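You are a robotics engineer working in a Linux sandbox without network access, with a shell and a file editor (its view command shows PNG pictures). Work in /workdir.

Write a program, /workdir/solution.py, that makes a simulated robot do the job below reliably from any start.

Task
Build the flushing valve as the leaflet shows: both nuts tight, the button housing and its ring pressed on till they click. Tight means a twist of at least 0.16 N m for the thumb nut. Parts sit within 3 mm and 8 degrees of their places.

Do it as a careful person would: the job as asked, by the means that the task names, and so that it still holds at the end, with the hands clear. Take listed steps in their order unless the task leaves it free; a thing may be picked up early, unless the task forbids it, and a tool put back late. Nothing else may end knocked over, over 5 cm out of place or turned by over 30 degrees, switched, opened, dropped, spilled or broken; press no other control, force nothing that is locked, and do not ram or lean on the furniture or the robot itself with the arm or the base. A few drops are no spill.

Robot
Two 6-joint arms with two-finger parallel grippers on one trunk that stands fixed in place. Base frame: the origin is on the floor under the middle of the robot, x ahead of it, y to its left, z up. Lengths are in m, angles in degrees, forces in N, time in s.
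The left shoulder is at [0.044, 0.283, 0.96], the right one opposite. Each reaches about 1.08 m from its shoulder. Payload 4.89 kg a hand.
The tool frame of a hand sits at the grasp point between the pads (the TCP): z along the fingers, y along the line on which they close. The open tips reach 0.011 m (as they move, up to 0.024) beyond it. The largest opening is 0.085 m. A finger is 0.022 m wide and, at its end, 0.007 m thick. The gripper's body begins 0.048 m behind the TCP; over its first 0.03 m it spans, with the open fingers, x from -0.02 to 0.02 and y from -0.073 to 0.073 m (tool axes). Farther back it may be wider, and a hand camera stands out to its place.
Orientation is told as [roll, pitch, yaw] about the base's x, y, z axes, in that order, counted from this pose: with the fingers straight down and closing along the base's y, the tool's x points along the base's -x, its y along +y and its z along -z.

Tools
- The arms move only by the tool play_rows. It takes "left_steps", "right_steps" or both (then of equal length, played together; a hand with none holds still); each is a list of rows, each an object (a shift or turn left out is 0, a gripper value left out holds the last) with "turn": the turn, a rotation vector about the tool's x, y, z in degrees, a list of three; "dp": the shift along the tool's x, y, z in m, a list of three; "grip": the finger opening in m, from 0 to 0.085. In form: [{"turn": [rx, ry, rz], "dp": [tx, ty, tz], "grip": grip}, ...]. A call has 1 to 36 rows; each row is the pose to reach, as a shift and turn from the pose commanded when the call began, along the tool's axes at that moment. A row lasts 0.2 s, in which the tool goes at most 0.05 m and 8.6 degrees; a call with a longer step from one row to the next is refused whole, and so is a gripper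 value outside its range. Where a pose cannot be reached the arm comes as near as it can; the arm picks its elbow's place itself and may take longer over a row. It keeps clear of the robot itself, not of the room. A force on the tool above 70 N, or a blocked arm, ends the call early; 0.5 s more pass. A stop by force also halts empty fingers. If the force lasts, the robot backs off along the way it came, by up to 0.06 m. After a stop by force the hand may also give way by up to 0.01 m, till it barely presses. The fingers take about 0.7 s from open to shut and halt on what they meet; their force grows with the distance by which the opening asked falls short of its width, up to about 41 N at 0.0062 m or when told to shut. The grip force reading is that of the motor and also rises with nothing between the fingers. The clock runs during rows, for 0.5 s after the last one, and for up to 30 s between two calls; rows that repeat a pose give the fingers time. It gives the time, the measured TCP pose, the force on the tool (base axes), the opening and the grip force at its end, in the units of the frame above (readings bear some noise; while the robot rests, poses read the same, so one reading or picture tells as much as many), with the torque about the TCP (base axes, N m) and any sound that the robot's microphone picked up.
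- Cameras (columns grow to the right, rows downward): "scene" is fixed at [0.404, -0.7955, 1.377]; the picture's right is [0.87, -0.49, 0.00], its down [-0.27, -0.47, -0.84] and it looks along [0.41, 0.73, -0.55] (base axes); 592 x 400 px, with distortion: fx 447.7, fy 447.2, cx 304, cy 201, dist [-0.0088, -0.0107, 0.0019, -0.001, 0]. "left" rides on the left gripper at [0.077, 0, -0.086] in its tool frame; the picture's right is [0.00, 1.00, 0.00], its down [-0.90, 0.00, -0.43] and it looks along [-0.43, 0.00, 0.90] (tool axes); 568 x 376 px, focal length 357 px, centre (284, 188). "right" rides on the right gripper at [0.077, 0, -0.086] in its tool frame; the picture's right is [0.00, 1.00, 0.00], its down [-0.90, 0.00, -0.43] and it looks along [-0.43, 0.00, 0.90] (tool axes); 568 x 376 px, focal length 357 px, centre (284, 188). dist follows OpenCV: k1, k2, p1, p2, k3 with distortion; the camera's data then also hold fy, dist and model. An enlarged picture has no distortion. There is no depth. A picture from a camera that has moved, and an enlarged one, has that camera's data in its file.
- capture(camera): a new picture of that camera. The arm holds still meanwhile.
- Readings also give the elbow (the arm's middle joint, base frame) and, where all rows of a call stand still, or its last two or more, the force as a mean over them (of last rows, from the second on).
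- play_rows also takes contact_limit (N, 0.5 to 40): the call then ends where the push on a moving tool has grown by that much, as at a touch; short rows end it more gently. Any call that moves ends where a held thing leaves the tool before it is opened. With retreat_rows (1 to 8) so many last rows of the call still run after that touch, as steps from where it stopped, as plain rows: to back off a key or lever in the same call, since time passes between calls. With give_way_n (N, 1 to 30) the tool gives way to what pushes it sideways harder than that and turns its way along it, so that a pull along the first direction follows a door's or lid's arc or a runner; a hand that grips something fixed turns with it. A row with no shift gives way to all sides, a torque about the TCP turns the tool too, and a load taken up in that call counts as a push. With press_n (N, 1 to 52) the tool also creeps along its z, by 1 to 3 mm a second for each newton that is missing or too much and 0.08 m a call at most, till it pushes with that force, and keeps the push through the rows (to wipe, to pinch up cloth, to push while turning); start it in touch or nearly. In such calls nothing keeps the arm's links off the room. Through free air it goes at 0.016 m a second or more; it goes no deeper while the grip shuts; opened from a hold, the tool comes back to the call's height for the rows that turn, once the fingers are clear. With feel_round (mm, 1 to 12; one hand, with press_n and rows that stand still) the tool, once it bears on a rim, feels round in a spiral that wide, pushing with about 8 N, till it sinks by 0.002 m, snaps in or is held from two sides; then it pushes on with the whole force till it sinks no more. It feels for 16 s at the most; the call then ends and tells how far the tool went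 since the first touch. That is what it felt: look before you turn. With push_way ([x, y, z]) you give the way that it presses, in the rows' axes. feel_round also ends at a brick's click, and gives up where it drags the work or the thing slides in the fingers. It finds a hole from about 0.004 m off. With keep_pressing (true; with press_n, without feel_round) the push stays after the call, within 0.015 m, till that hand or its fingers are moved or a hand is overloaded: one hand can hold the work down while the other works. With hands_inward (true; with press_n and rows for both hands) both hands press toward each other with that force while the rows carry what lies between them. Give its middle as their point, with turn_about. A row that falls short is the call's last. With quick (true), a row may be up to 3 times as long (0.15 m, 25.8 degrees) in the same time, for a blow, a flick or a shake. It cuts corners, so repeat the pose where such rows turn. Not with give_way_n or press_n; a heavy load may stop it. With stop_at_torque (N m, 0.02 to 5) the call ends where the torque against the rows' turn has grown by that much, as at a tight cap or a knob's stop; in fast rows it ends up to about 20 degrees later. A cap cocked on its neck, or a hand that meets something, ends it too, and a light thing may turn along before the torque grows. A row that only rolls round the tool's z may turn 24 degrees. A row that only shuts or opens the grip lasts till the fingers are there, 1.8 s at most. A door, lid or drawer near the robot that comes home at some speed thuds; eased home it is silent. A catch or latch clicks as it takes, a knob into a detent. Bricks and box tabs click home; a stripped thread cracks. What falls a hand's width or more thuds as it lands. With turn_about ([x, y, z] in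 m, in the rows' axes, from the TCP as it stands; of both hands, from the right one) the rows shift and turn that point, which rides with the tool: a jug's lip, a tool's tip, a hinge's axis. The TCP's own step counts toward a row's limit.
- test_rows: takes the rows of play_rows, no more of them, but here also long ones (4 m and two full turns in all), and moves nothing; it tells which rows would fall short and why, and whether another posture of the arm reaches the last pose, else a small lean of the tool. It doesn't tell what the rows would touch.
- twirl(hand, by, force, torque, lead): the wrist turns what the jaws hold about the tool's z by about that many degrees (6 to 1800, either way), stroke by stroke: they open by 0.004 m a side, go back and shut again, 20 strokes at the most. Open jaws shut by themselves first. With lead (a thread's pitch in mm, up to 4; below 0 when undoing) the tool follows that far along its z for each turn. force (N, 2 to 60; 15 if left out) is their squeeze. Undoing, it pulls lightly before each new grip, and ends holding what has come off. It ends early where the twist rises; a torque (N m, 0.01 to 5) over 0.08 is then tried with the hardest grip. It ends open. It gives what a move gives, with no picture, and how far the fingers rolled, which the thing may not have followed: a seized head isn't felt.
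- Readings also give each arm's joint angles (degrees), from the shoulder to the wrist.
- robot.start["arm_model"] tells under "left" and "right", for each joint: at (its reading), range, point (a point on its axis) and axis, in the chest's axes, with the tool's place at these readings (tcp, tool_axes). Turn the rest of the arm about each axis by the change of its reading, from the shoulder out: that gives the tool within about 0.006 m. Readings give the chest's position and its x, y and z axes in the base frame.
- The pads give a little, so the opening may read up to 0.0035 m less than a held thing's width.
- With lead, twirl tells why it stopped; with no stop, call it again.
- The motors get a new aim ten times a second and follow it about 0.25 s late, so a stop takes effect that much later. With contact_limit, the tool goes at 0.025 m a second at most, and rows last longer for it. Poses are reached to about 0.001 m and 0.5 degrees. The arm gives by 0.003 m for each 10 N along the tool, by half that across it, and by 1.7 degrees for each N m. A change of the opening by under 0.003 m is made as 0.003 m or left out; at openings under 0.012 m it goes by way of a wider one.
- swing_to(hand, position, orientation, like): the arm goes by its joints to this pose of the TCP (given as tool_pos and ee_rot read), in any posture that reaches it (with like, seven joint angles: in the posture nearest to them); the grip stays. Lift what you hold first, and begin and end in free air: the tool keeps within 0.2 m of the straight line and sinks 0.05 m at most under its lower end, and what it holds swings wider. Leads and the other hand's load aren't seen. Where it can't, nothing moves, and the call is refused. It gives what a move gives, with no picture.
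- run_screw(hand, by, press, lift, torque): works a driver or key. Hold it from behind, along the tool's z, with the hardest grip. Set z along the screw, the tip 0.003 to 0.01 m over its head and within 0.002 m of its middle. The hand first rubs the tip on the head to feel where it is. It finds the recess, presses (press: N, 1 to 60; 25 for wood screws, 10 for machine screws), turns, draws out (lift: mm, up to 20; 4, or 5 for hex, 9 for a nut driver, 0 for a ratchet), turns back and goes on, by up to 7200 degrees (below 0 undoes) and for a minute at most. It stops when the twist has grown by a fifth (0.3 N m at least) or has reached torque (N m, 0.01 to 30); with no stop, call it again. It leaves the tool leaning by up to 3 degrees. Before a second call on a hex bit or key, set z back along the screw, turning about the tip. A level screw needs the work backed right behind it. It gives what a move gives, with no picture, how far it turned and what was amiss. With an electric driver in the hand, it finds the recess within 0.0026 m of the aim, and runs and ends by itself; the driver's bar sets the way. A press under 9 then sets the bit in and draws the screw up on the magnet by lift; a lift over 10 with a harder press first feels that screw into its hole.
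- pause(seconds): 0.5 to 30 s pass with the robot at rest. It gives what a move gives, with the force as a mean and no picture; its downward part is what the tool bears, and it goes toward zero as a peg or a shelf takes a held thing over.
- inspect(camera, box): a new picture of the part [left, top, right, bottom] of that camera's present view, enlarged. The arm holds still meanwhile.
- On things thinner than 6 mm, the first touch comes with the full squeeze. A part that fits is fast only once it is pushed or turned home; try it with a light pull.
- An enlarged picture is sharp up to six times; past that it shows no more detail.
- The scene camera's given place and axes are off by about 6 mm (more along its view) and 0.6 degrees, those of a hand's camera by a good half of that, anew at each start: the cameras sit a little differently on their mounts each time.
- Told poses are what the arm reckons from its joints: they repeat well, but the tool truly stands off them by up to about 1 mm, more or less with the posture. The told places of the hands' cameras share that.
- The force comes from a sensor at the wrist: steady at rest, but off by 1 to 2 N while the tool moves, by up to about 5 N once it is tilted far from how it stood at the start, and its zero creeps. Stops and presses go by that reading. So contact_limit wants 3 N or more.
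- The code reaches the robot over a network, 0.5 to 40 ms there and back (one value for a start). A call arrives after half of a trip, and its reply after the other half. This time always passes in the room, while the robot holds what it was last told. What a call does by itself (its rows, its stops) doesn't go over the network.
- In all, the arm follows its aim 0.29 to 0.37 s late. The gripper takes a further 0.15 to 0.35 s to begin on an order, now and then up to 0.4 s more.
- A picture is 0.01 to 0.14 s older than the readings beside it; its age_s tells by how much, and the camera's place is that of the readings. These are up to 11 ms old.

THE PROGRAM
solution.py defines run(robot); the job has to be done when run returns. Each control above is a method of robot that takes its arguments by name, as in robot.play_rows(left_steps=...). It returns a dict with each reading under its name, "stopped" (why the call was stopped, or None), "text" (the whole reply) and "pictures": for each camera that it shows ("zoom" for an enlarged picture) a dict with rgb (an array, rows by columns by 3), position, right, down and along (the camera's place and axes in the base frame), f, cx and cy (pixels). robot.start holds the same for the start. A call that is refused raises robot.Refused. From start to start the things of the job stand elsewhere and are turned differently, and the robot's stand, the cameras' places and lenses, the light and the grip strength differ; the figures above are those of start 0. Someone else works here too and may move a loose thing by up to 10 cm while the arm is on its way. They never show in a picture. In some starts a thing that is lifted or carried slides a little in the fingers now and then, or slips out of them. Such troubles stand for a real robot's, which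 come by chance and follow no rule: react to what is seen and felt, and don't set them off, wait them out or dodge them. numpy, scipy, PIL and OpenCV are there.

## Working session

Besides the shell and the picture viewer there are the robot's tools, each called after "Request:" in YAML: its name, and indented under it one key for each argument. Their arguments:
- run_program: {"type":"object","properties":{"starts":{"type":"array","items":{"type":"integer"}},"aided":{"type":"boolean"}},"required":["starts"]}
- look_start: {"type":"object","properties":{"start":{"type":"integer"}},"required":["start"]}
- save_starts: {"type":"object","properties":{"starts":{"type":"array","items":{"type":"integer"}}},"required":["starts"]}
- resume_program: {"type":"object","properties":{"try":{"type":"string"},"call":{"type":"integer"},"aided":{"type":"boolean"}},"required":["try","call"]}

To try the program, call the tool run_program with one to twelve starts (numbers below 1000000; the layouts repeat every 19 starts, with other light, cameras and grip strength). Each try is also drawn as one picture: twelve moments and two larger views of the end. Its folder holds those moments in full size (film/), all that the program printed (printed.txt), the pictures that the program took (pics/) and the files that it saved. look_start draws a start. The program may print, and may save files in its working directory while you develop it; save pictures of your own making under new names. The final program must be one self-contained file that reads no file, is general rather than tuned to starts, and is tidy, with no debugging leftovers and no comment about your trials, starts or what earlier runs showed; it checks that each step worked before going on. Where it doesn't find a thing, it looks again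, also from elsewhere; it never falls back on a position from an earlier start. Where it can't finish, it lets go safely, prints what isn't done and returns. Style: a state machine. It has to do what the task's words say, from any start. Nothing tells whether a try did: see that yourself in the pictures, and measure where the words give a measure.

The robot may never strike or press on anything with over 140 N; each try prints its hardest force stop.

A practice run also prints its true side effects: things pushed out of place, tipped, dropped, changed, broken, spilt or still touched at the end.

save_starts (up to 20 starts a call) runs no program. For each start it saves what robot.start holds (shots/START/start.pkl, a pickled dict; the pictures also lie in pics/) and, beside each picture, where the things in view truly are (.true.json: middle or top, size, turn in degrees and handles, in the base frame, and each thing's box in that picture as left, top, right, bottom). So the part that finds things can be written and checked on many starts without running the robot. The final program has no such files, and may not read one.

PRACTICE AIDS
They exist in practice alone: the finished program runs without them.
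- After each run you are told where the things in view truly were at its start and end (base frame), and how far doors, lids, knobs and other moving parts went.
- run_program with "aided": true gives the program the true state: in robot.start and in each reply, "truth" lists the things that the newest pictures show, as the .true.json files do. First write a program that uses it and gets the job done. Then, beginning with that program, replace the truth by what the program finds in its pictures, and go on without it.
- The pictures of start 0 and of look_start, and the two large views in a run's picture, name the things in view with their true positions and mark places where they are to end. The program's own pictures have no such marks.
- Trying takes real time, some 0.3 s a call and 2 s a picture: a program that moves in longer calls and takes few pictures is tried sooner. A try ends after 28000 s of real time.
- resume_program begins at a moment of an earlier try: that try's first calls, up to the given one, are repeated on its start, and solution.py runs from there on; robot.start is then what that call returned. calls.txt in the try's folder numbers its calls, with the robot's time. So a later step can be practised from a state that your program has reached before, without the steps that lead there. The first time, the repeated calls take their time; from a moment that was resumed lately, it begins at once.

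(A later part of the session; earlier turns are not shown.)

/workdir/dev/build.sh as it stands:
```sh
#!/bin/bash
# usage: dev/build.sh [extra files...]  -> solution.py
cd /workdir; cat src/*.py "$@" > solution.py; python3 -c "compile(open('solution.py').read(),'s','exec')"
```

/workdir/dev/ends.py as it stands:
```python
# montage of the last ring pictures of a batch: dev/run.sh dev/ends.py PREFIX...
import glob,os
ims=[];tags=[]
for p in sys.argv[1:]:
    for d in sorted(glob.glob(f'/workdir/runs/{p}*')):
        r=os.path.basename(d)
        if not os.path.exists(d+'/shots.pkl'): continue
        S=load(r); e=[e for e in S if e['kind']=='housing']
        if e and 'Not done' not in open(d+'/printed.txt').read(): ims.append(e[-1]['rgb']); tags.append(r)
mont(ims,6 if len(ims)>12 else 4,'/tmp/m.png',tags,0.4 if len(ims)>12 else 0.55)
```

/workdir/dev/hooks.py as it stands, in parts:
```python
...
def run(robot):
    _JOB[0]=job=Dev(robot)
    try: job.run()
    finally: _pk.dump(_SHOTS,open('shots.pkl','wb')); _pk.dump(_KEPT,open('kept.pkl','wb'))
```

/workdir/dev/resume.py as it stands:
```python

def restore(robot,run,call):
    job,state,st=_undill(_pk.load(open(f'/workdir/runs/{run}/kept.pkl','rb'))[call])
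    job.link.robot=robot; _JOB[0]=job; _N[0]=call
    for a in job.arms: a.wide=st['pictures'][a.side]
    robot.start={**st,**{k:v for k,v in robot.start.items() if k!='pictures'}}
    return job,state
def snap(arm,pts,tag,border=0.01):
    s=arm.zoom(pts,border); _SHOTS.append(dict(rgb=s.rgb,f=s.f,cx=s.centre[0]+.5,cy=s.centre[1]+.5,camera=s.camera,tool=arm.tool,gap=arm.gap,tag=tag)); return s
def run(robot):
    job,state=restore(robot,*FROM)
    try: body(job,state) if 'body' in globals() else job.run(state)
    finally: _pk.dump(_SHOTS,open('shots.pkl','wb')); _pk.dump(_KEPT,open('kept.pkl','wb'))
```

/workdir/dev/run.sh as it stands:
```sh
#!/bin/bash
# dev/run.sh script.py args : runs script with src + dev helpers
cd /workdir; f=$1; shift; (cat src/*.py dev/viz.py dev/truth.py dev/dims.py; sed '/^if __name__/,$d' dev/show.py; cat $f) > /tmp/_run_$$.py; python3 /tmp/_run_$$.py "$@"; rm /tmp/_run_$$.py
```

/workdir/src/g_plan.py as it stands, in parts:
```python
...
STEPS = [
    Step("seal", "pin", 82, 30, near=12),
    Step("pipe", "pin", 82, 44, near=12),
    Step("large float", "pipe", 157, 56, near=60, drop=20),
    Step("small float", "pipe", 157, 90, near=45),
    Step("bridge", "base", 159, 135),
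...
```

```bash
cd /workdir && sed -n 276,310p src/h_job.py && cat src/g_plan.py | sed -n 1,240p
```

```text
        bench, spot, step = self.bench, self.base_spot, self.step
        parts = [part for part in bench.loose if part.kind == step.kind]
        parts = [part for part in parts if bench.sits(part, step, step.near)] or parts
        if self.is_fitted(parts[0]):
            return self.count_as_fitted(parts[0])
        awkward = (part for part in bench.loose
                   if not bench.fitted and part not in parts and not bench.hold_to_fit(part, part.pose, spot))
        if shift := first(bench.hold_to_shift(part, spot) for part in awkward):
            self.hold, self.set_down_at = shift
            return self.with_true_camera(State.PICK)
        self.hold = first(bench.hold_to_fit(part, part.pose, spot, step) for part in parts)
        return self.with_true_camera(State.PICK) if self.hold else self.plan_to_shift(parts, step)

    def plan_to_shift(self, parts, step=None):
        """Shifts one of these parts, or else what keeps the hands from them: the valve or another part."""
        bench, spot = self.bench, self.base_spot
        shift = first(bench.hold_to_shift(part, spot, step) for part in parts)
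        if not shift and step and norm((parts[0].middle - bench.base.place)[:2]) < 0.15:
            with suppress(Setback):
                self.base_spot = bench.base_spot(away_from=parts[0])
                return self.plan_for_base()
        shift = shift or first(bench.hold_to_shift(other, spot) for part in parts for other in bench.neighbours(part))
        if not shift:
            raise Setback("no hand gets at what is needed next")
        self.hold, self.set_down_at = shift
        return self.with_true_camera(State.PICK)

    def with_true_camera(self, state):
        """That state, unless the hand's camera is yet to be calibrated, or can now be from nearer by."""
        arm = self.hold.arm
        can_do_better = arm.calibrated_from > Bench.BUILD_RADIUS >= arm.distance_to(self.bench.base.place)
        return State.CALIBRATE if arm.calibrated_from == np.inf or can_do_better else state

    def is_fitted(self, part):
        return not self.fastening and self.bench.sits(part, self.step, self.step.near if self.step.press else 2.5)

# ---------------------------------------------------------------- the leaflet's steps, and ways to hold the parts

ANY_YAW = tuple(range(0, 360, 15))


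@dataclass(eq=False)
class Grip:
    """The hand's yaws against the part and, in mm: the width between the pads, the height of the finger tips
    over the part's foot, the pads' middle along the part's x, how much wider the fingers come down,
    by how much a soft part is squeezed at most, and how much farther the hand reaches along its fingers.
    All this is told in the given frame on the part, once the closing fingers have made their change to its pose."""
    yaws: tuple
    width: float
    tips: float
    x: float = 0
    spare: float = 18
    gives: float = 0
    deeper: float = 0
    frame: np.ndarray = field(default_factory=pose)
    change: np.ndarray = field(default_factory=pose)

    @property
    def opening(self):
        return (self.width + self.spare) * MM

    def in_hand(self, yaw, lean):
        """The part's pose in the tool's frame. The hand leans about the line on which it closes,
        by over 90 degrees if it comes from the part's foot; the pads then grip with their leading corner."""
        axes, sine = tool_axes(yaw) @ turn(EY, lean), np.sin(np.radians(lean))
        corner = -7.7 * np.sin(np.radians(2 * lean))
        over_tips = corner * sine + 11 * abs(sine) * (1 if abs(lean) <= 90 else -1)
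        on_finger = np.array([corner * MM, 0, finger_tip(self.width * MM) - self.deeper * MM])
        return inverse(self.frame @ pose(np.array([self.x, 0, self.tips + over_tips]) * MM - axes @ on_finger, axes))


# A part is fitted with its first grip; the others only serve to move it on the table.
GRIPS = {
    "seal": [Grip(ANY_YAW, 26, 5.5, gives=8)],
    "pipe": [Grip(ANY_YAW, 30, 83)],
    "large float": [Grip(ANY_YAW, 54, 18)],
    "small float": [Grip(ANY_YAW, 46, 4)],
    "bridge": [Grip((0, 180), 48, 1.5), Grip((90, 270), 46.7, 1.5, 34.6, 8), Grip((90, 270), 46.7, 1.5, -34.6, 8)],
    "nut": [Grip(ANY_YAW, 24.5, 8.5)],
    "housing": [Grip(ANY_YAW, 49, 12)],
    "small button": [Grip((90, 270), 15.4, 12, 12.2), Grip((0, 180), 39, 6, 6)],
    "large button": [Grip((0, 180), 39.8, 12, -7), Grip((90, 270), 23.4, 6, -8.2)],
    "ring": [Grip(ANY_YAW, 56, 1.5)],
}
# For parts that have fallen over: the width, the stretch (z) along which it can be gripped, and the x of that.
PINCHES = {"seal": (56, 0, 3, 0), "pipe": (30, 60, 75, 0), "large float": (54, 10, 24, 0), "small float": (46, 5, 15, 0),
           "nut": (24.5, 6, 14, 0), "housing": (49, 22, 32, 0), "ring": (56, 2, 10, 0),
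           "small button": (38.5, 4, 20, 5), "large button": (39.8, 4, 20, 0)}
# The seal can't stand on its edge; it falls upright by itself when it is let go at this tilt.
SELF_RIGHTING = {"seal": 72}


def by_the_ends(kind, length, under):
    """The grip across both ends of a part that lies with this x (mm) at the bottom."""
    up = np.sign(MIDDLES[kind][0] - under * MM)
    return Grip((0, 180), length, 2, frame=pose(np.array([under, 0, length / 2]) * MM, np.transpose([up * EY, EZ, up * EX])))


END_GRIPS = {kind: by_the_ends(kind, length, under) for kind, length, under in (
    ("large float", 34, 17), ("small float", 20, 13), ("nut", 17, 11), ("housing", 36, 15), ("ring", 15, 18),
    ("small button", 24.4, 4.5), ("large button", 24.4, 3.5))}


def is_button(kind):
    return kind.endswith("button")


def is_on_its_face(kind, where):
    """Whether a button lies on its flat face; it then has to be rolled onto its back before it can be stood up."""
    return is_button(kind) and 60 < tilt(where) < 120 and tilt(where @ END_GRIPS[kind].frame) < 150


def pinch(kind, lean):
    width, low, high, x = PINCHES[kind]
    return Grip((0, 180) if kind in PERIODS else ANY_YAW, width, low if abs(lean) <= 90 else high, x,
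                gives=GRIPS[kind][0].gives, deeper=5)


@dataclass(frozen=True)
class Step:
    """A part, what it is aimed at and, in mm in the base's frame: the height at which its foot meets that,
    the height and the x of its seat, how near to the seat it has to get in the fingers, how far over the seat
    it is let go, by how much it keeps aside (x) down to which height, and, if it has to click,
    the gap and the height at which the finger tips press it."""
    kind: str
    guide: str
    entry: float
    z: float
    x: float = 0
    near: float = 4
    drop: float = 0
    aside: tuple = None
    press: tuple = None

    @property
    def seat(self):
        return pose(np.array([self.x, 0, self.z]) * MM)


STEPS = [
    Step("seal", "pin", 82, 30, near=12),
    Step("pipe", "pin", 82, 44, near=12),
    Step("large float", "pipe", 157, 56, near=60, drop=20),
    Step("small float", "pipe", 157, 90, near=45),
    Step("bridge", "base", 159, 135),
    Step("nut", "stud", 159, 145, x=45, near=11),
    Step("nut", "stud", 159, 145, x=-45, near=11),
    Step("housing", "pipe", 157, 145, near=10, press=(0, 171)),
    Step("small button", "housing", 181, 171, x=0.4, aside=(-3.5, 173.5)),
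    Step("large button", "housing", 195, 171, aside=(-1.5, 186)),
    Step("ring", "housing", 195, 171, near=9, press=(45, 186)),
]
TWIRL_STROKE = (0, 30, 60, 90)
FINISHED_VALVE = np.vstack([SURFACES["base"]] + [apply(step.seat, SURFACES[step.kind]) for step in STEPS])


@dataclass
class Hold:
    """An arm's hold on a part: its pose in the tool's frame, and by how much the camera misjudges its place there."""
    arm: Arm
    part: Part
    grip: Grip
    in_hand: np.ndarray
    misjudged: np.ndarray = 0

    def tool_for(self, where):
        """The tool's pose that puts the part at this pose."""
        return where @ inverse(self.in_hand)

    def depth(self, where):
        """How far the fingers reach down below the top of the part at this pose."""
        return Part(self.part.kind, where).top - lowest_finger(self.tool_for(where), self.grip.width * MM)

    def keep_off_table(self, where):
        """Takes the grip higher if the fingers would touch the table with the part at this pose."""
        tool = self.tool_for(where)
        short = Part(self.part.kind, where).foot + MM - lowest_finger(tool, self.grip.width * MM)
        self.in_hand = inverse(shifted(tool, max(0, short) * EZ)) @ where
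        return self

    def is_handy(self, where):
        """Whether the pads stand level and the hand over the table with the part at this pose."""
        _, across, along = self.tool_for(where)[2, :3]
        return abs(across) < 0.35 and along < -0.25


def backed_off(tool):
    return shifted(tool, -0.09 * tool[:3, 2])


def first(options):
    return next(filter(None, options), None)


def for_a_while(seconds, options):
    """Yields the options till trying them has taken this long."""
    deadline = time.process_time() + seconds
    return takewhile(lambda _: time.process_time() < deadline, options)


# ---------------------------------------------------------------- what stands on the table, and plans made from it

class Bench:
    BUILD_RADIUS, PICK_RADIUS = 0.834, 0.90
    LEANS = (0, 15, 30, 45, 60)
    SWING_LENGTH = 0.135

    def __init__(self, arms):
        self.arms = arms
        self.table = None
        self.base, self.loose, self.fitted = None, [], []

    @property
    def valve(self):
        return [self.base] + self.fitted if self.base else []

    @property
    def valve_top(self):
        return max(part.top for part in self.valve)

    def parts(self, but=()):
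        return [part for part in self.valve + self.loose if part not in but]

    def surfaces(self, but=()):
        return np.vstack([np.zeros((0, 3))] + [part.surface for part in self.parts(but)])

    def obstacles(self, but=()):
        return np.vstack([self.surfaces(but), self.table.obstacles]) if self.table else self.surfaces(but)

    def missing(self, found):
        """The kinds of part that are still needed but not among these."""
        needed = Counter(["base"] + [step.kind for step in STEPS[len(self.fitted):]])
        return needed - Counter(part.kind for part in found if part not in self.fitted)

    def where_to_search(self):
        return Table.GRID[self.table.open_top if self.table else Table.GRID[..., 0] < FARTHEST_X]

    def move_valve(self, base_pose):
        change = base_pose @ inverse(self.base.pose)
        for part in self.valve:
            part.pose = level(change @ part.pose)

    def set_base(self, found):
        """Puts the valve where the base was found, the same way round as before; gives its parts."""
        self.base = self.base or found
        flipped = found.pose[:3, 0] @ self.base.pose[:3, 0] < 0
        self.move_valve(found.pose @ pose(axes=turn(EZ, 180 * flipped)))
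        return self.valve

    def nominal(self, step):
        """Where the step's guide stands if it is dead in line with the base."""
        return self.base.pose @ pose(step.x * MM * EX * (step.guide == "stud"))

    def guide(self, step):
        """The body at which the part of this step is aimed."""
        if step.guide in RODS:
            return Body(RODS[step.guide], self.nominal(step))
        return next(part for part in self.valve if part.kind == step.guide)

    def sits(self, part, step, over=2.5):
        """Whether the part stands in line with this step's seat, and at most so many mm over it."""
        off = inverse(self.base.pose @ step.seat) @ part.pose
        return (norm(off[:2, 3]) < 2.5 * MM and -4 * MM < off[2, 3] < over * MM and tilt(off) < 6
                and abs(wrapped(heading(off[:3, 0]), PERIODS.get(part.kind, 1))) < 6)

    def builders(self, spot, spare=0.0):
        """The arms that can build the valve at this spot."""
        return [arm for arm in self.arms if arm.distance_to(spot) <= self.BUILD_RADIUS - spare]

    def room_to_come_down(self, hold, where, obstacles):
        """How much room the open hand has on its way down to the part at this pose; below zero if out of reach."""
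        arm, tool = hold.arm, hold.tool_for(where)
        if not (hold.is_handy(where) and arm.reaches(tool, 0.002)
                and arm.reaches(shifted(tool, (hold.depth(where) + 5 * MM) * EZ), 0.002)):
            return -1.0
```

```bash
cd /workdir && sed -n 240,440p src/g_plan.py; cat dev/dry.sh; dev/build.sh dev/truth.py dev/hooks.py && echo built
```

```text
            return -1.0
        return min(arm.clearance(step, hold.grip.opening, obstacles) for step in arm.column(tool, 0.2))

    def holds(self, part, where, arms, grip, lean, obstacles):
        """Yields the holds by which the part can be taken up at this pose, the easiest first."""
        def strain(hold):
            posture = hold.arm.posture(hold.tool_for(where))
            return abs(posture.roll) + 1000 * posture.stretch

        holds = [Hold(arm, part, grip, grip.in_hand(yaw, lean)) for arm in arms for yaw in grip.yaws]
        tight = []
        for hold in sorted((hold.keep_off_table(where) for hold in holds if hold.is_handy(where)), key=strain):
            room = self.room_to_come_down(hold, where, obstacles)
            if room > 18 * MM:
                yield hold
            elif room > 4 * MM:
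                tight.append((room, hold))
        yield from (hold for _, hold in sorted(tight, key=lambda entry: -entry[0]))

    def hold_to_fit(self, part, where, base_spot, step=None):
        """An upright hold by which an arm that builds can take the part and carry it to this step's seat;
        without a step, one that it can use however far the valve has grown."""
        if tilt(where) > 30:
            return None
        obstacles = self.obstacles(but=[part])
        if step is None:
            valve = apply(shifted(self.base.pose, base_spot - self.base.place), FINISHED_VALVE)
            obstacles = np.vstack([self.obstacles(but=[part, *self.valve]), valve])
        holds = self.holds(part, where, self.builders(base_spot), GRIPS[part.kind][0], 0, obstacles)
        return next((hold for hold in for_a_while(2, holds) if step is None or self.way_in(hold, step)), None)

    def standing_holds(self, part):
        """Yields holds on a standing part that lean as little as may be, each with the axes to set it down with."""
        for leans, grip in product((self.LEANS[:-1], self.LEANS[-1:]), GRIPS[part.kind]):
            for lean in leans:
                for hold in islice(self.holds(part, part.pose, self.arms, grip, lean, self.obstacles(but=[part])), 4):
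                    yield hold, np.eye(3)

    def tipping_holds(self, part, where, angle, end_grip=None):
        """Yields holds on a fallen part, each with axes to set it down with that give the grip's frame this tilt."""
        obstacles, frame = self.obstacles(but=[part]), end_grip.frame if end_grip else pose()
        for off, sign in product((10, -10, 0, 20, -20, 5, -5, 35, -35, 50, -50, 65, -65), (1, -1)):
            lean = sign * ((angle + tilt(where @ frame)) / 2 + off)
            for hold in islice(self.holds(part, where, self.arms, end_grip or pinch(part.kind, lean), lean, obstacles), 3):
                axes = frame[:3, :3].T @ turn(hold.in_hand[1, :3], -sign * angle)
                there = resting(part.kind, self.base.place, axes)
                tool = hold.keep_off_table(there).tool_for(there)
                if (hold.is_handy(there) and apply(tool, box_corners(PALM_BOXES))[:, 2].min() > TABLE_Z + 6 * MM
                        and (end_grip or not is_on_its_face(part.kind, there))):
                    yield hold, axes

    def askew_holds(self, part):
        """Yields holds for a lying pipe along which no hand can lean: the open fingers come down askew and turn it."""
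        obstacles = self.obstacles(but=[part])
        for skew, lean in product((25, -25, 40, -40, 55, -55), (45, -45, 135, -135, 30, -30, 150, -150)):
            tips = 95 if abs(lean) < 90 else 35
            grip = Grip((0, 180), 30, tips, spare=54, deeper=5, change=turned_about(pose(), tips * MM * EZ, turn(EX, skew)))
            where = part.pose @ grip.change
            for hold in self.holds(part, where, self.arms, grip, lean, obstacles):
                if self.room_to_come_down(hold, where, part.surface) > 2 * MM:
                    yield hold, where[:3, :3]

    def righting_holds(self, part, where):
        """Yields holds that stand a fallen part up, or get it a good way there."""
        if is_on_its_face(part.kind, where):
            return self.tipping_holds(part, where, min(180, 110 + tilt(where @ END_GRIPS[part.kind].frame)), END_GRIPS[part.kind])
        return self.tipping_holds(part, where, 0 if tilt(where) < 120 else SELF_RIGHTING.get(part.kind, 90))

    def hold_to_shift(self, part, base_spot, step=None):
        """A hold and a pose to which it can shift the part, if there are any. A fallen part is righted on the way,
        or else first brought to where that can be done."""
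        ways = [self.standing_holds(part)] * int(tilt(part.pose) <= 30)
        if tilt(part.pose) > 10 and part.kind in PINCHES:
            ways += [self.righting_holds(part, part.pose), self.tipping_holds(part, part.pose, 90 * round(tilt(part.pose) / 90))]
        if part.lies and (grip := END_GRIPS.get(part.kind)):
            ways += [self.tipping_holds(part, part.pose, 180 * round(tilt(part.pose @ grip.frame) / 180), grip)]
        elif part.lies and part.kind == "pipe":
            ways += [self.askew_holds(part)]
        for hold, axes in chain.from_iterable(for_a_while(10, way) for way in ways):
            where = self.free_place(hold, axes, base_spot, step)
            if where is not None:
                return hold, where
        return None

    def neighbours(self, part):
        near = [other for other in self.loose if other is not part and distance_from(footprint(part.outline), other.outline) < 0.08]
        return sorted(near, key=lambda other: norm(other.place - part.place))

    def way_in(self, hold, step):
        """The part's pose at its seat that leaves the hand most room, and a tool pose from which to aim at it."""
        arm, obstacles, ways = hold.arm, self.obstacles(but=[hold.part]), []
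        radius = norm(hold.part.shape.outline[:, :2]).max()
        asides = [(0.02, 0.075, 0), (0.02, -0.075, 0)] if step.kind == "bridge" else [(radius + 0.012, 0, 0)]
        for yaw in range(0, 360, PERIODS.get(step.kind, 15)):
            seat = self.base.pose @ step.seat @ pose(axes=turn(EZ, yaw))
            seated = shifted(hold.tool_for(seat), step.drop * MM * EZ)
            over = shifted(hold.tool_for(seat), (self.valve_top + 0.018 - seat[2, 3]) * EZ)
            lookouts = [shifted(over, -(over[:3, :3] @ aside) * [1, 1, 0]) for aside in asides]
            lookout = arm.drawn_in(max(lookouts, key=arm.reaches))
            if all(arm.reaches(tool) for tool in (lookout, over, seated)):
                room = min(arm.clearance(turned_about(seated, seat[:3, 3], turn(EZ, angle)), (hold.grip.width + 8) * MM, obstacles)
                           for angle in (TWIRL_STROKE if step.kind == "nut" else (0,)))
                ways.append((min(room, 0.008) - 1e-5 * abs(arm.posture(seated).roll), room, seat, lookout))
        ways = [way for way in ways if way[1] > 0.5 * MM]
        return max(ways, key=lambda way: way[0])[2:] if ways else None

    def base_way(self, spot):
        """The area that the base sweeps on its way to the spot."""
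        return footprint(self.base.outline, self.base.outline + spot - self.base.place)

    def in_the_way(self, spot):
        """The loose parts that the base would come near on its way to the spot."""
        way, now = self.base_way(spot), footprint(self.base.outline)
        return [part for part in self.loose
                if distance_from(way, part.outline) < min(0.02, distance_from(now, part.outline) - 3 * MM)]

    def base_spot(self, away_from=None):
        """The spot within reach, or well away from a given part, where building the valve takes the fewest extra moves."""
        def cost(spot):
            builders, blocking = self.builders(spot, 0.012), self.in_the_way(spot)
            far = [part for part in self.loose if part not in blocking
                   and all(arm.distance_to(part.place) > self.PICK_RADIUS for arm in builders)]
            way = norm(spot - self.base.place)
            return len(blocking) + len(far) + (way > 0) + 5 * way

        spots = [spot for spot in self.table.spots(self.base.place, 0.25, margin=0.09) if self.builders(spot, 0.012)]
        spots += [self.base.place] * bool(self.builders(self.base.place, 0.004))
        if away_from:
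            spots = [spot for spot in spots if norm((spot - away_from.middle)[:2]) > 0.18 and away_from not in self.in_the_way(spot)]
        if not spots:
            raise Setback("the table has no spot for the base within reach")
        return min(spots, key=cost)

    def free_place(self, hold, axes, base_spot, step=None):
        """A pose near by, with these axes but for the yaw, at which the held part is out of the way
        and handy for the arm that takes it next; if may be, one to which it need not be lifted over anything tall."""
        part, takers = hold.part, self.arms if tilt(axes) > 75 else self.builders(base_spot)
        radius = norm((apply(resting(part.kind, np.zeros(3), axes), part.shape.outline))[:, :2]).max()
        areas = [(footprint(other.outline), 0.03) for other in self.loose if other is not part]
        areas += [(self.base_way(base_spot), 0.03), (footprint(self.base.outline + base_spot - self.base.place), 0.05)]
        areas += [(footprint(part.middle[None] + np.eye(3) * MM), 0.03 - radius)]
        margin = radius + (0.03 if tilt(part.pose) < 30 else 0.09)
        obstacles = self.obstacles(but=[part])
        spots = (spot for spot in self.table.spots(part.middle, 0.6, margin)
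                 if any(arm.distance_to(spot) < self.PICK_RADIUS - 0.02 for arm in takers)
                 and hold.arm.distance_to(spot) < max(self.PICK_RADIUS, hold.arm.distance_to(part.middle))
                 and all(distance_from(area, spot[None]) > radius + berth for area, berth in areas))
        unturned = heading(hold.tool_for(part.pose)[:3, 1]) - heading(axes @ hold.in_hand[1, :3])
        tall, flat = obstacles[obstacles[:, 2] > TABLE_Z + 0.06], [1, 1, 0]
        spots = sorted(islice(spots, 0, 300, 7),
                       key=lambda spot: segment_distance(tall * flat, part.middle * flat, spot * flat) < radius + 0.03)
        for spot, yaw in for_a_while(5, product(spots, (0, 30, -30, 60, -60, 90, -90, 135, -135, 180))):
            where = resting(part.kind, spot, turn(EZ, unturned + yaw) @ axes)
            if self.room_to_come_down(hold, where, obstacles) > 0.008 and self.is_handy(part, where, base_spot, step):
                return where
        return None

    def is_handy(self, part, where, base_spot, step):
        """Whether a hand can go on with the part once it is let go at this pose."""
        if tilt(where) > 75:
            return bool(first(self.righting_holds(part, where)))
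        return bool(self.hold_to_fit(part, level(where, TABLE_Z), base_spot, step))

    def drawn(self, hold, shift):
        """The base's pose once its held post has been drawn by this shift; it swings round behind the post."""
        post = apply(self.base.pose, hold.grip.x * MM * EX)
        before = np.radians(wrapped(heading(post - self.base.place) - heading(shift)))
        after = 2 * np.arctan(np.tan(before / 2) * np.exp(-norm(shift) / self.SWING_LENGTH))
        return shifted(turned_about(self.base.pose, post, turn(EZ, np.degrees(after - before))), shift)

    def post_shift(self, hold, spot):
        """How far to draw the held post to get the base to the spot."""
        shift = np.zeros(3)
        for _ in range(4):
            shift = shift + (spot - self.drawn(hold, shift)[:3, 3]) * [1, 1, 0]
        return shift

    def base_hold(self, spot):
        """The roomiest hold on a post by which the base can be drawn to the spot, if there is one."""
        own, others = self.obstacles(but=self.loose), self.obstacles(but=self.valve)
        marked = []
        for arm, x, yaw, lean in product(self.arms, (45, -45), ANY_YAW, (30, 45, 60)):
            grip = Grip((yaw,), 14, 55, x, 16, deeper=5)
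            hold = Hold(arm, self.base, grip, grip.in_hand(yaw, lean))
            start = hold.tool_for(self.base.pose)
            end, before = shifted(start, self.post_shift(hold, spot)), backed_off(start)
            if all(arm.reaches(tool, 0.005) for tool in (before, start, end)):
                but_post = own[(norm((own - apply(self.base.pose, x * MM * EX))[:, :2]) > 8 * MM) | (own[:, 2] > start[2, 3] + 0.02)]
                room = min([arm.clearance(tool, grip.opening, but_post) for tool in arm.line(before, start, 0.03)]
                           + [arm.clearance(tool, grip.opening, own) for tool in arm.column(before, 0.2)]
                           + [arm.clearance(tool, grip.opening, others)
                              for tool in [*arm.column(before, 0.2), start, *arm.line(start, end), *arm.column(backed_off(end), 0.2)]])
                if room > 4 * MM:
                    leading = unit(spot - self.base.place) @ self.base.pose[:3, 0] * np.sign(x)
                    marked.append((min(room, 0.012) + 0.005 * leading - 1e-4 * lean - 0.02 * arm.posture(start).stretch, hold))
        return max(marked, key=lambda entry: entry[0])[1] if marked else None
#!/bin/bash
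cd /workdir; cat src/*.py dev/truth.py dev/t2.py > /tmp/t2.py; (python3 /tmp/t2.py 'range(0,19,2)' > /tmp/o1 2>&1 & python3 /tmp/t2.py 'range(1,19,2)' > /tmp/o2 2>&1; wait); sort -n /tmp/o1 /tmp/o2
built
```

```bash
cd /workdir && time dev/dry.sh 2>&1 | cut -c1-200 | tail -30; dev/run.sh dev/ends.py 041 >/dev/null 2>&1; ls -la /tmp/m.png
```

```text
0 n=12; cal l0.86; pipe:l0 g0 t0>0 17cm; large float:l0 g0 t0>0 27cm; drag l45 [-16. -15.]; cal l0.77; cal r0.82 1.5s
1 n=12; cal r0.80; small float:r15 g0 t0>0 7cm; large button:r15 g0 t0>0 29cm; cal l0.95; seal:l0 g0 t0>0 20cm 0.7s
2 n=12; cal r0.97; seal:r0 g0 t0>0 25cm; large button:r0 g0 t0>0 9cm; drag r60 [-22.  -2.]; cal r0.75; cal l0.82 1.5s
3 n=12; cal l0.93; pipe:l15 g0 t0>0 16cm; large float:l0 g0 t0>0 17cm; cal r0.82; bridge:r15 g0 t0>0 33cm; small button:r15 g0 t0>0 6cm; housing:r15 g0 t0>0 17cm 0.4s
4 n=12; cal l1.04; small float:l0 g0 t0>0 8cm; drag l60 [-19.  11.]; cal l0.82; cal r0.81 1.5s
5 n=12; cal r0.86; drag r60 [-5. -0.]; cal r0.81; large float:r15 g0 t0>0 7cm 1.8s
6 n=12; cal r0.84; pipe:r0 g0 t0>0 28cm; small button:r0 g0 t0>0 12cm; drag r60 [-9.  6.]; cal l0.82; large button:l30 g0 t0>0 13cm; cal r0.79 2.6s
7 n=12; cal l0.97; small float:l0 g0 t0>0 22cm; cal r0.91; nut:r0 g0 t0>0 7cm; drag r60 [-14.   7.]; cal l0.82; pipe:l15 g0 t0>0 5cm; cal r0.82 2.1s
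8 n=12; cal l0.91; small button:l0 g0 t0>0 14cm; cal r0.94; nut:r0 g0 t0>0 6cm; drag r60 [-13.  -3.]; cal l0.82; pipe:l15 g0 t0>0 4cm; cal r0.82; bridge:r15 g0 t0>0 20cm 2.3s
9 n=12; cal r0.84; drag r60 [-1. -1.]; cal l1.00; pipe:l45 g0 t0>0 24cm; cal r0.82 2.2s
10 n=12; cal l0.85; pipe:l30 g0 t0>0 22cm; small float:l0 g0 t0>0 14cm; cal r0.71; seal:r45 g0 t0>0 29cm 1.1s
11 n=12; cal l0.89; small button:l0 g0 t0>0 22cm; drag l60 [-14.   1.]; cal l0.77; cal r0.82 2.5s
12 n=12; cal r0.79; bridge:r30 g1 t0>0 11cm; small button:r30 g0 t0>0 16cm; cal l0.76; seal:l15 g0 t0>0 9cm 0.4s
13 n=12; cal l0.90; large button:l0 g0 t0>0 10cm; cal r0.81; drag r60 [-6.  6.]; bridge:r15 g0 t0>0 5cm; cal l0.82; nut:l30 g0 t0>0 14cm; nut:r45 g0 t0>0 18cm 2.7s
14 n=12; cal l0.92; drag l60 [-17.   3.]; cal r0.82; small button:r15 g0 t0>0 5cm; cal l0.75 2.5s
15 n=12; cal l0.84; drag l60 [-3.  0.]; cal l0.81; pipe:l30 g0 t0>0 14cm; bridge:l45 g1 t0>0 31cm; cal r0.94; housing:r0 g0 t0>0 6cm 2.7s
16 n=12; cal r0.89; small float:r0 g0 t0>0 11cm; drag r60 [-7. -2.]; cal l0.96; pipe:l0 g0 t0>0 15cm; cal r0.82; bridge:r0 g2 t0>0 6cm 1.6s
17 n=12; cal l1.05; seal:l0 g0 t0>0 12cm; pipe:l15 g0 t0>0 6cm; cal r0.92; drag r60 [-18.  16.]; cal l0.81; nut:l15 g0 t0>0 14cm; cal r0.81 1.4s
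18 n=12; cal r0.93; drag r60 [-9. -9.]; cal l0.94; large float:l0 g0 t0>0 18cm; cal r0.81; small button:r0 g0 t0>0 5cm 2.0s
-rw-r--r-- 1 agent agent 920902 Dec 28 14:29 /tmp/m.png
real	0m55.165s
user	1m46.662s
sys	0m1.109s
```

```bash
cd /workdir && grep -n "PLAN\|SURVEY\|SETBACK\|\->" runs/041_start75/log.txt | sed -n 30,80p | cut -c1-170; echo; grep -n "PLAN\|SURVEY\|SETBACK\|\->\|found" runs/041_start85/log.txt | head -40 | cut -c1-170
```

```text
281:[ 894.6 #418] PLAN 
282:[ 894.6 #418]     -> PICK ('small button', 'right', 0) None 0.0s
303:[ 925.5 #446] PLAN 
304:[ 925.5 #446]     -> PICK ('large button', 'right', 0) None 0.0s
346:[ 999.2 #494]   SETBACK the large button does not go in
354:[1010.6 #502] PLAN 
355:[1010.6 #502]     -> SURVEY ('large button', 'right', 3) [ 0.878 -0.263] 0.0s
356:[1010.6 #502] SURVEY 
376:[1060.1 #539] PLAN 
377:[1060.1 #539]     -> PICK ('large button', 'right', 0) None 0.0s
416:[1105.8 #583]   SETBACK the large button does not go in
424:[1117.4 #591] PLAN 
425:[1117.4 #591]     -> SURVEY ('large button', 'right', 0) [ 0.878 -0.263] 0.0s
426:[1117.4 #591] SURVEY 
466:[1171.8 #630] PLAN 
467:[1171.8 #630]     -> PICK ('large button', 'right', 0) None 0.0s
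506:[1215.2 #672]   SETBACK the large button does not go in
514:[1226.7 #680] PLAN 
515:[1226.7 #680]     -> SURVEY ('large button', 'right', 2) [ 0.878 -0.263] 0.0s
516:[1226.7 #680] SURVEY 
537:[1277.2 #717] PLAN 
538:[1277.2 #717]     -> PICK ('large button', 'right', 0) None 0.0s
577:[1321.7 #761]   SETBACK the large button does not go in
584:[1333.2 #769] PLAN 
585:[1333.2 #769]     -> SURVEY ('large button', 'right', 0) [ 0.878 -0.262] 0.0s
586:[1333.2 #769] SURVEY 
617:[1385.3 #807] PLAN 
618:[1385.3 #807]     -> PICK ('large button', 'right', 0) None 0.0s
657:[1429.0 #849]   SETBACK the large button does not go in
665:[1440.3 #857] PLAN 
666:[1440.3 #857]     -> SURVEY ('large button', 'right', 1) [ 0.878 -0.263] 0.0s
667:[1440.3 #857] SURVEY 
688:[1490.6 #894] PLAN 
689:[1490.6 #894]     -> PICK ('large button', 'right', 0) None 0.0s
728:[1532.7 #934]   SETBACK the large button does not go in
736:[1544.0 #942] PLAN 
737:[1544.0 #942]     -> SURVEY ('large button', 'right', 2) [ 0.878 -0.263] 0.0s
738:[1544.0 #942] SURVEY 
759:[1594.1 #979] PLAN 
760:[1594.1 #979]     -> PICK ('large button', 'right', 0) None 0.0s
763:[1599.7 #982]   SETBACK the large button is not where it was
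765:[1603.7 #984] PLAN 
766:[1603.7 #984]     -> SURVEY None None 0.0s
767:[1603.7 #984] SURVEY 
786:[1652.1 #1020] PLAN 
787:[1652.1 #1020]     -> PICK ('large button', 'right', 0) None 0.0s
826:[1693.4 #1060]   SETBACK the large button does not go in
834:[1704.9 #1068] PLAN 
835:[1704.9 #1068]     -> SURVEY ('large button', 'right', 0) [ 0.878 -0.262] 0.0s
836:[1704.9 #1068] SURVEY 
857:[1754.8 #1105] PLAN 

1:[   0.0 #0] PLAN 
2:[   0.0 #0]     -> SURVEY None None 0.0s
3:[   0.0 #0] SURVEY 
44:[  50.7 #46]     found []
45:[  50.7 #46] PLAN 
46:[  50.7 #46]     -> CALIBRATE ('base', 'right', 60) None 2.8s
58:[  98.4 #77] PLAN 
59:[  98.4 #77]     -> DRAW_BASE ('base', 'right', 60) None 2.4s
63:[ 128.7 #91] PLAN 
64:[ 128.7 #91]     -> CALIBRATE ('pipe', 'left', 30) [0.675 0.05 ] 0.2s
76:[ 188.5 #125] PLAN 
77:[ 188.5 #125]     -> PICK ('pipe', 'left', 30) [0.675 0.05 ] 0.2s
85:[ 206.8 #138]   SETBACK the left arm was stopped: stopped in row 9 (left hand): the held thing left the tool; the commanded pose is now the measured one
87:[ 210.7 #140] PLAN 
88:[ 210.7 #140]     -> SURVEY None [0.675 0.05 ] 0.0s
89:[ 210.7 #140] SURVEY 
133:[ 270.1 #187]     found [('pipe', array([1030.,  109.,  763.]), 93)]
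134:[ 270.1 #187] PLAN 
135:[ 270.1 #187]     -> CALIBRATE ('seal', 'right', 0) None 0.9s
148:[ 316.5 #218] PLAN 
149:[ 316.5 #218]     -> PICK ('seal', 'right', 0) None 0.5s
169:[ 358.0 #249] PLAN 
170:[ 358.0 #249]   SETBACK no hand gets at what is needed next
172:[ 358.0 #249] PLAN 
173:[ 358.0 #249]     -> SURVEY None None 0.0s
174:[ 358.0 #249] SURVEY 
225:[ 413.5 #299]     found [('pipe', array([1030.,  109.,  763.]), 93)]
226:[ 413.5 #299] PLAN 
227:[ 413.5 #299]   SETBACK no hand gets at what is needed next
229:[ 413.5 #299] PLAN 
230:[ 413.5 #299]     -> SURVEY None None 0.0s
231:[ 413.5 #299] SURVEY 
271:[ 464.4 #348]     found [('pipe', array([1097.,  218.,  763.]), 89)]
272:[ 464.4 #348] PLAN 
273:[ 464.4 #348]   SETBACK no hand gets at what is needed next
275:[ 464.4 #348] PLAN 
276:[ 464.4 #348]     -> SURVEY None None 0.0s
277:[ 464.4 #348] SURVEY 
324:[ 515.8 #394]     found [('pipe', array([1029.,  109.,  763.]), 93)]
325:[ 515.8 #394] PLAN grep: warning: stray \ before -
grep: warning: stray \ before -
```

View /tmp/m.png

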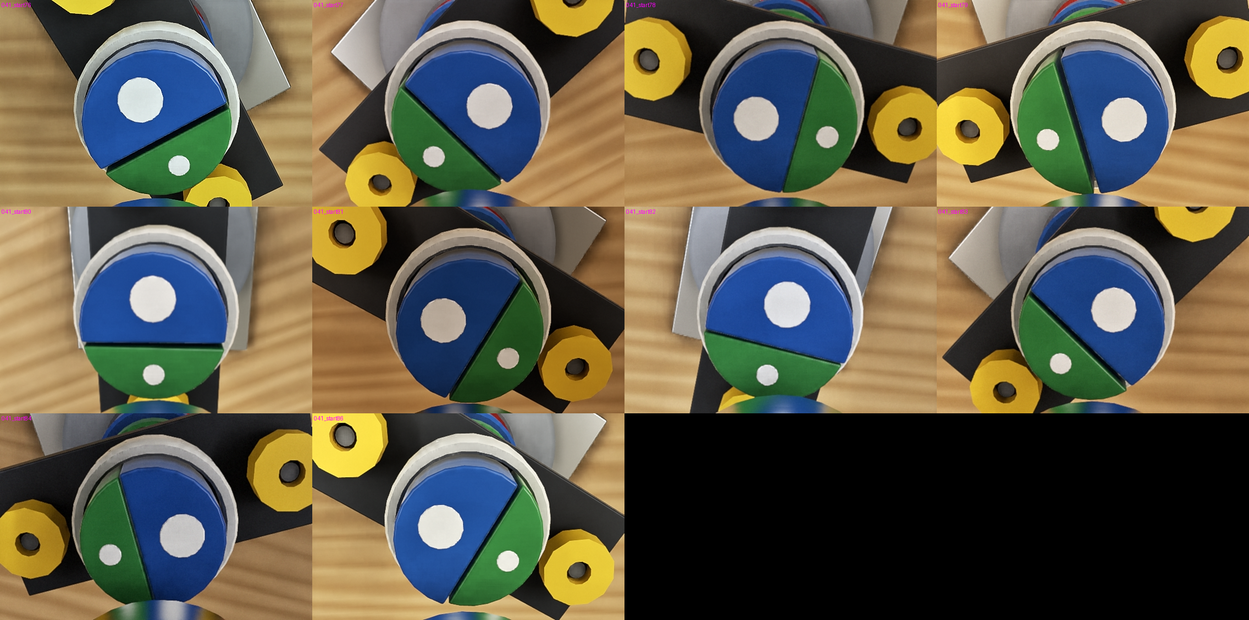

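```bash
cd /workdir && cat > /tmp/x.py <<'EOF'
FROM=('041_start85',299)
def body(job,state):
    job.efforts=Counter(); job.hold=None; job.PATIENCE=25
    global STEPS
    del STEPS[2:]
    job.run(state)
EOF
dev/build.sh dev/truth.py dev/hooks.py dev/resume.py /tmp/x.py; sed -n 295,301p runs/041_start85/calls.txt | cut -c1-150
```

```text
295 410.2 s pause
296 410.2 s capture
297 412.5 s play_rows
298 413.5 s pause
299 413.6 s capture
300 416.6 s play_rows
301 417.6 s pause
```

Request:
resume_program:
  try: "041_start85"
  call: 299

```text
start 85: the program ran to its end; ended at 861 s after 300 calls; force stops 0; side effects: none; picture: runs/042_start85/film.png
truly, at the start (base frame, m): flushing valve base middle [0.862, -0.182, 0.819], turned 79.0 degrees; valve seal middle [0.728, 0.146, 0.747], turned -68.0 degrees; overflow pipe middle [1.015, 0.043, 0.796], turned -30.0 degrees; large float middle [0.702, -0.172, 0.757], turned -133.0 degrees; small float middle [0.706, -0.044, 0.75], turned 17.0 degrees; valve bridge middle [0.954, -0.356, 0.745], turned 70.0 degrees; large button middle [0.752, 0.038, 0.752], turned -8.0 degrees; small button middle [0.876, -0.537, 0.752], turned 151.0 degrees; thumb nut middle [0.852, -0.005, 0.748], turned 78.0 degrees; thumb nut middle [0.643, -0.345, 0.748], turned -154.0 degrees; button housing middle [0.728, -0.415, 0.758], turned -107.0 degrees; button ring middle [0.753, -0.317, 0.747], turned 137.0 degrees
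truly, at the end (base frame, m): flushing valve base middle [0.841, -0.176, 0.819], turned 69.0 degrees; valve seal middle [0.841, -0.176, 0.777], turned -81.0 degrees; overflow pipe middle [1.1, 0.182, 0.758], turned -80.0 degrees; large float middle [0.702, -0.172, 0.757], turned -133.0 degrees; small float middle [0.706, -0.044, 0.75], turned 17.0 degrees; valve bridge middle [0.954, -0.356, 0.745], turned 70.0 degrees; large button middle [0.752, 0.038, 0.752], turned -8.0 degrees; small button middle [0.876, -0.537, 0.752], turned 151.0 degrees; thumb nut middle [0.852, -0.005, 0.748], turned 78.0 degrees; thumb nut middle [0.643, -0.345, 0.748], turned -154.0 degrees; button housing middle [0.728, -0.415, 0.758], turned -107.0 degrees; button ring middle [0.753, -0.317, 0.747], turned 137.0 degrees
pick: the pipe is not where it was
pick: the pipe is not in the fingers
pick: the pipe is not in the fingers
pick: the pipe is not in the fingers
pick: the pipe is not in the fingers
Not done: pipe
```

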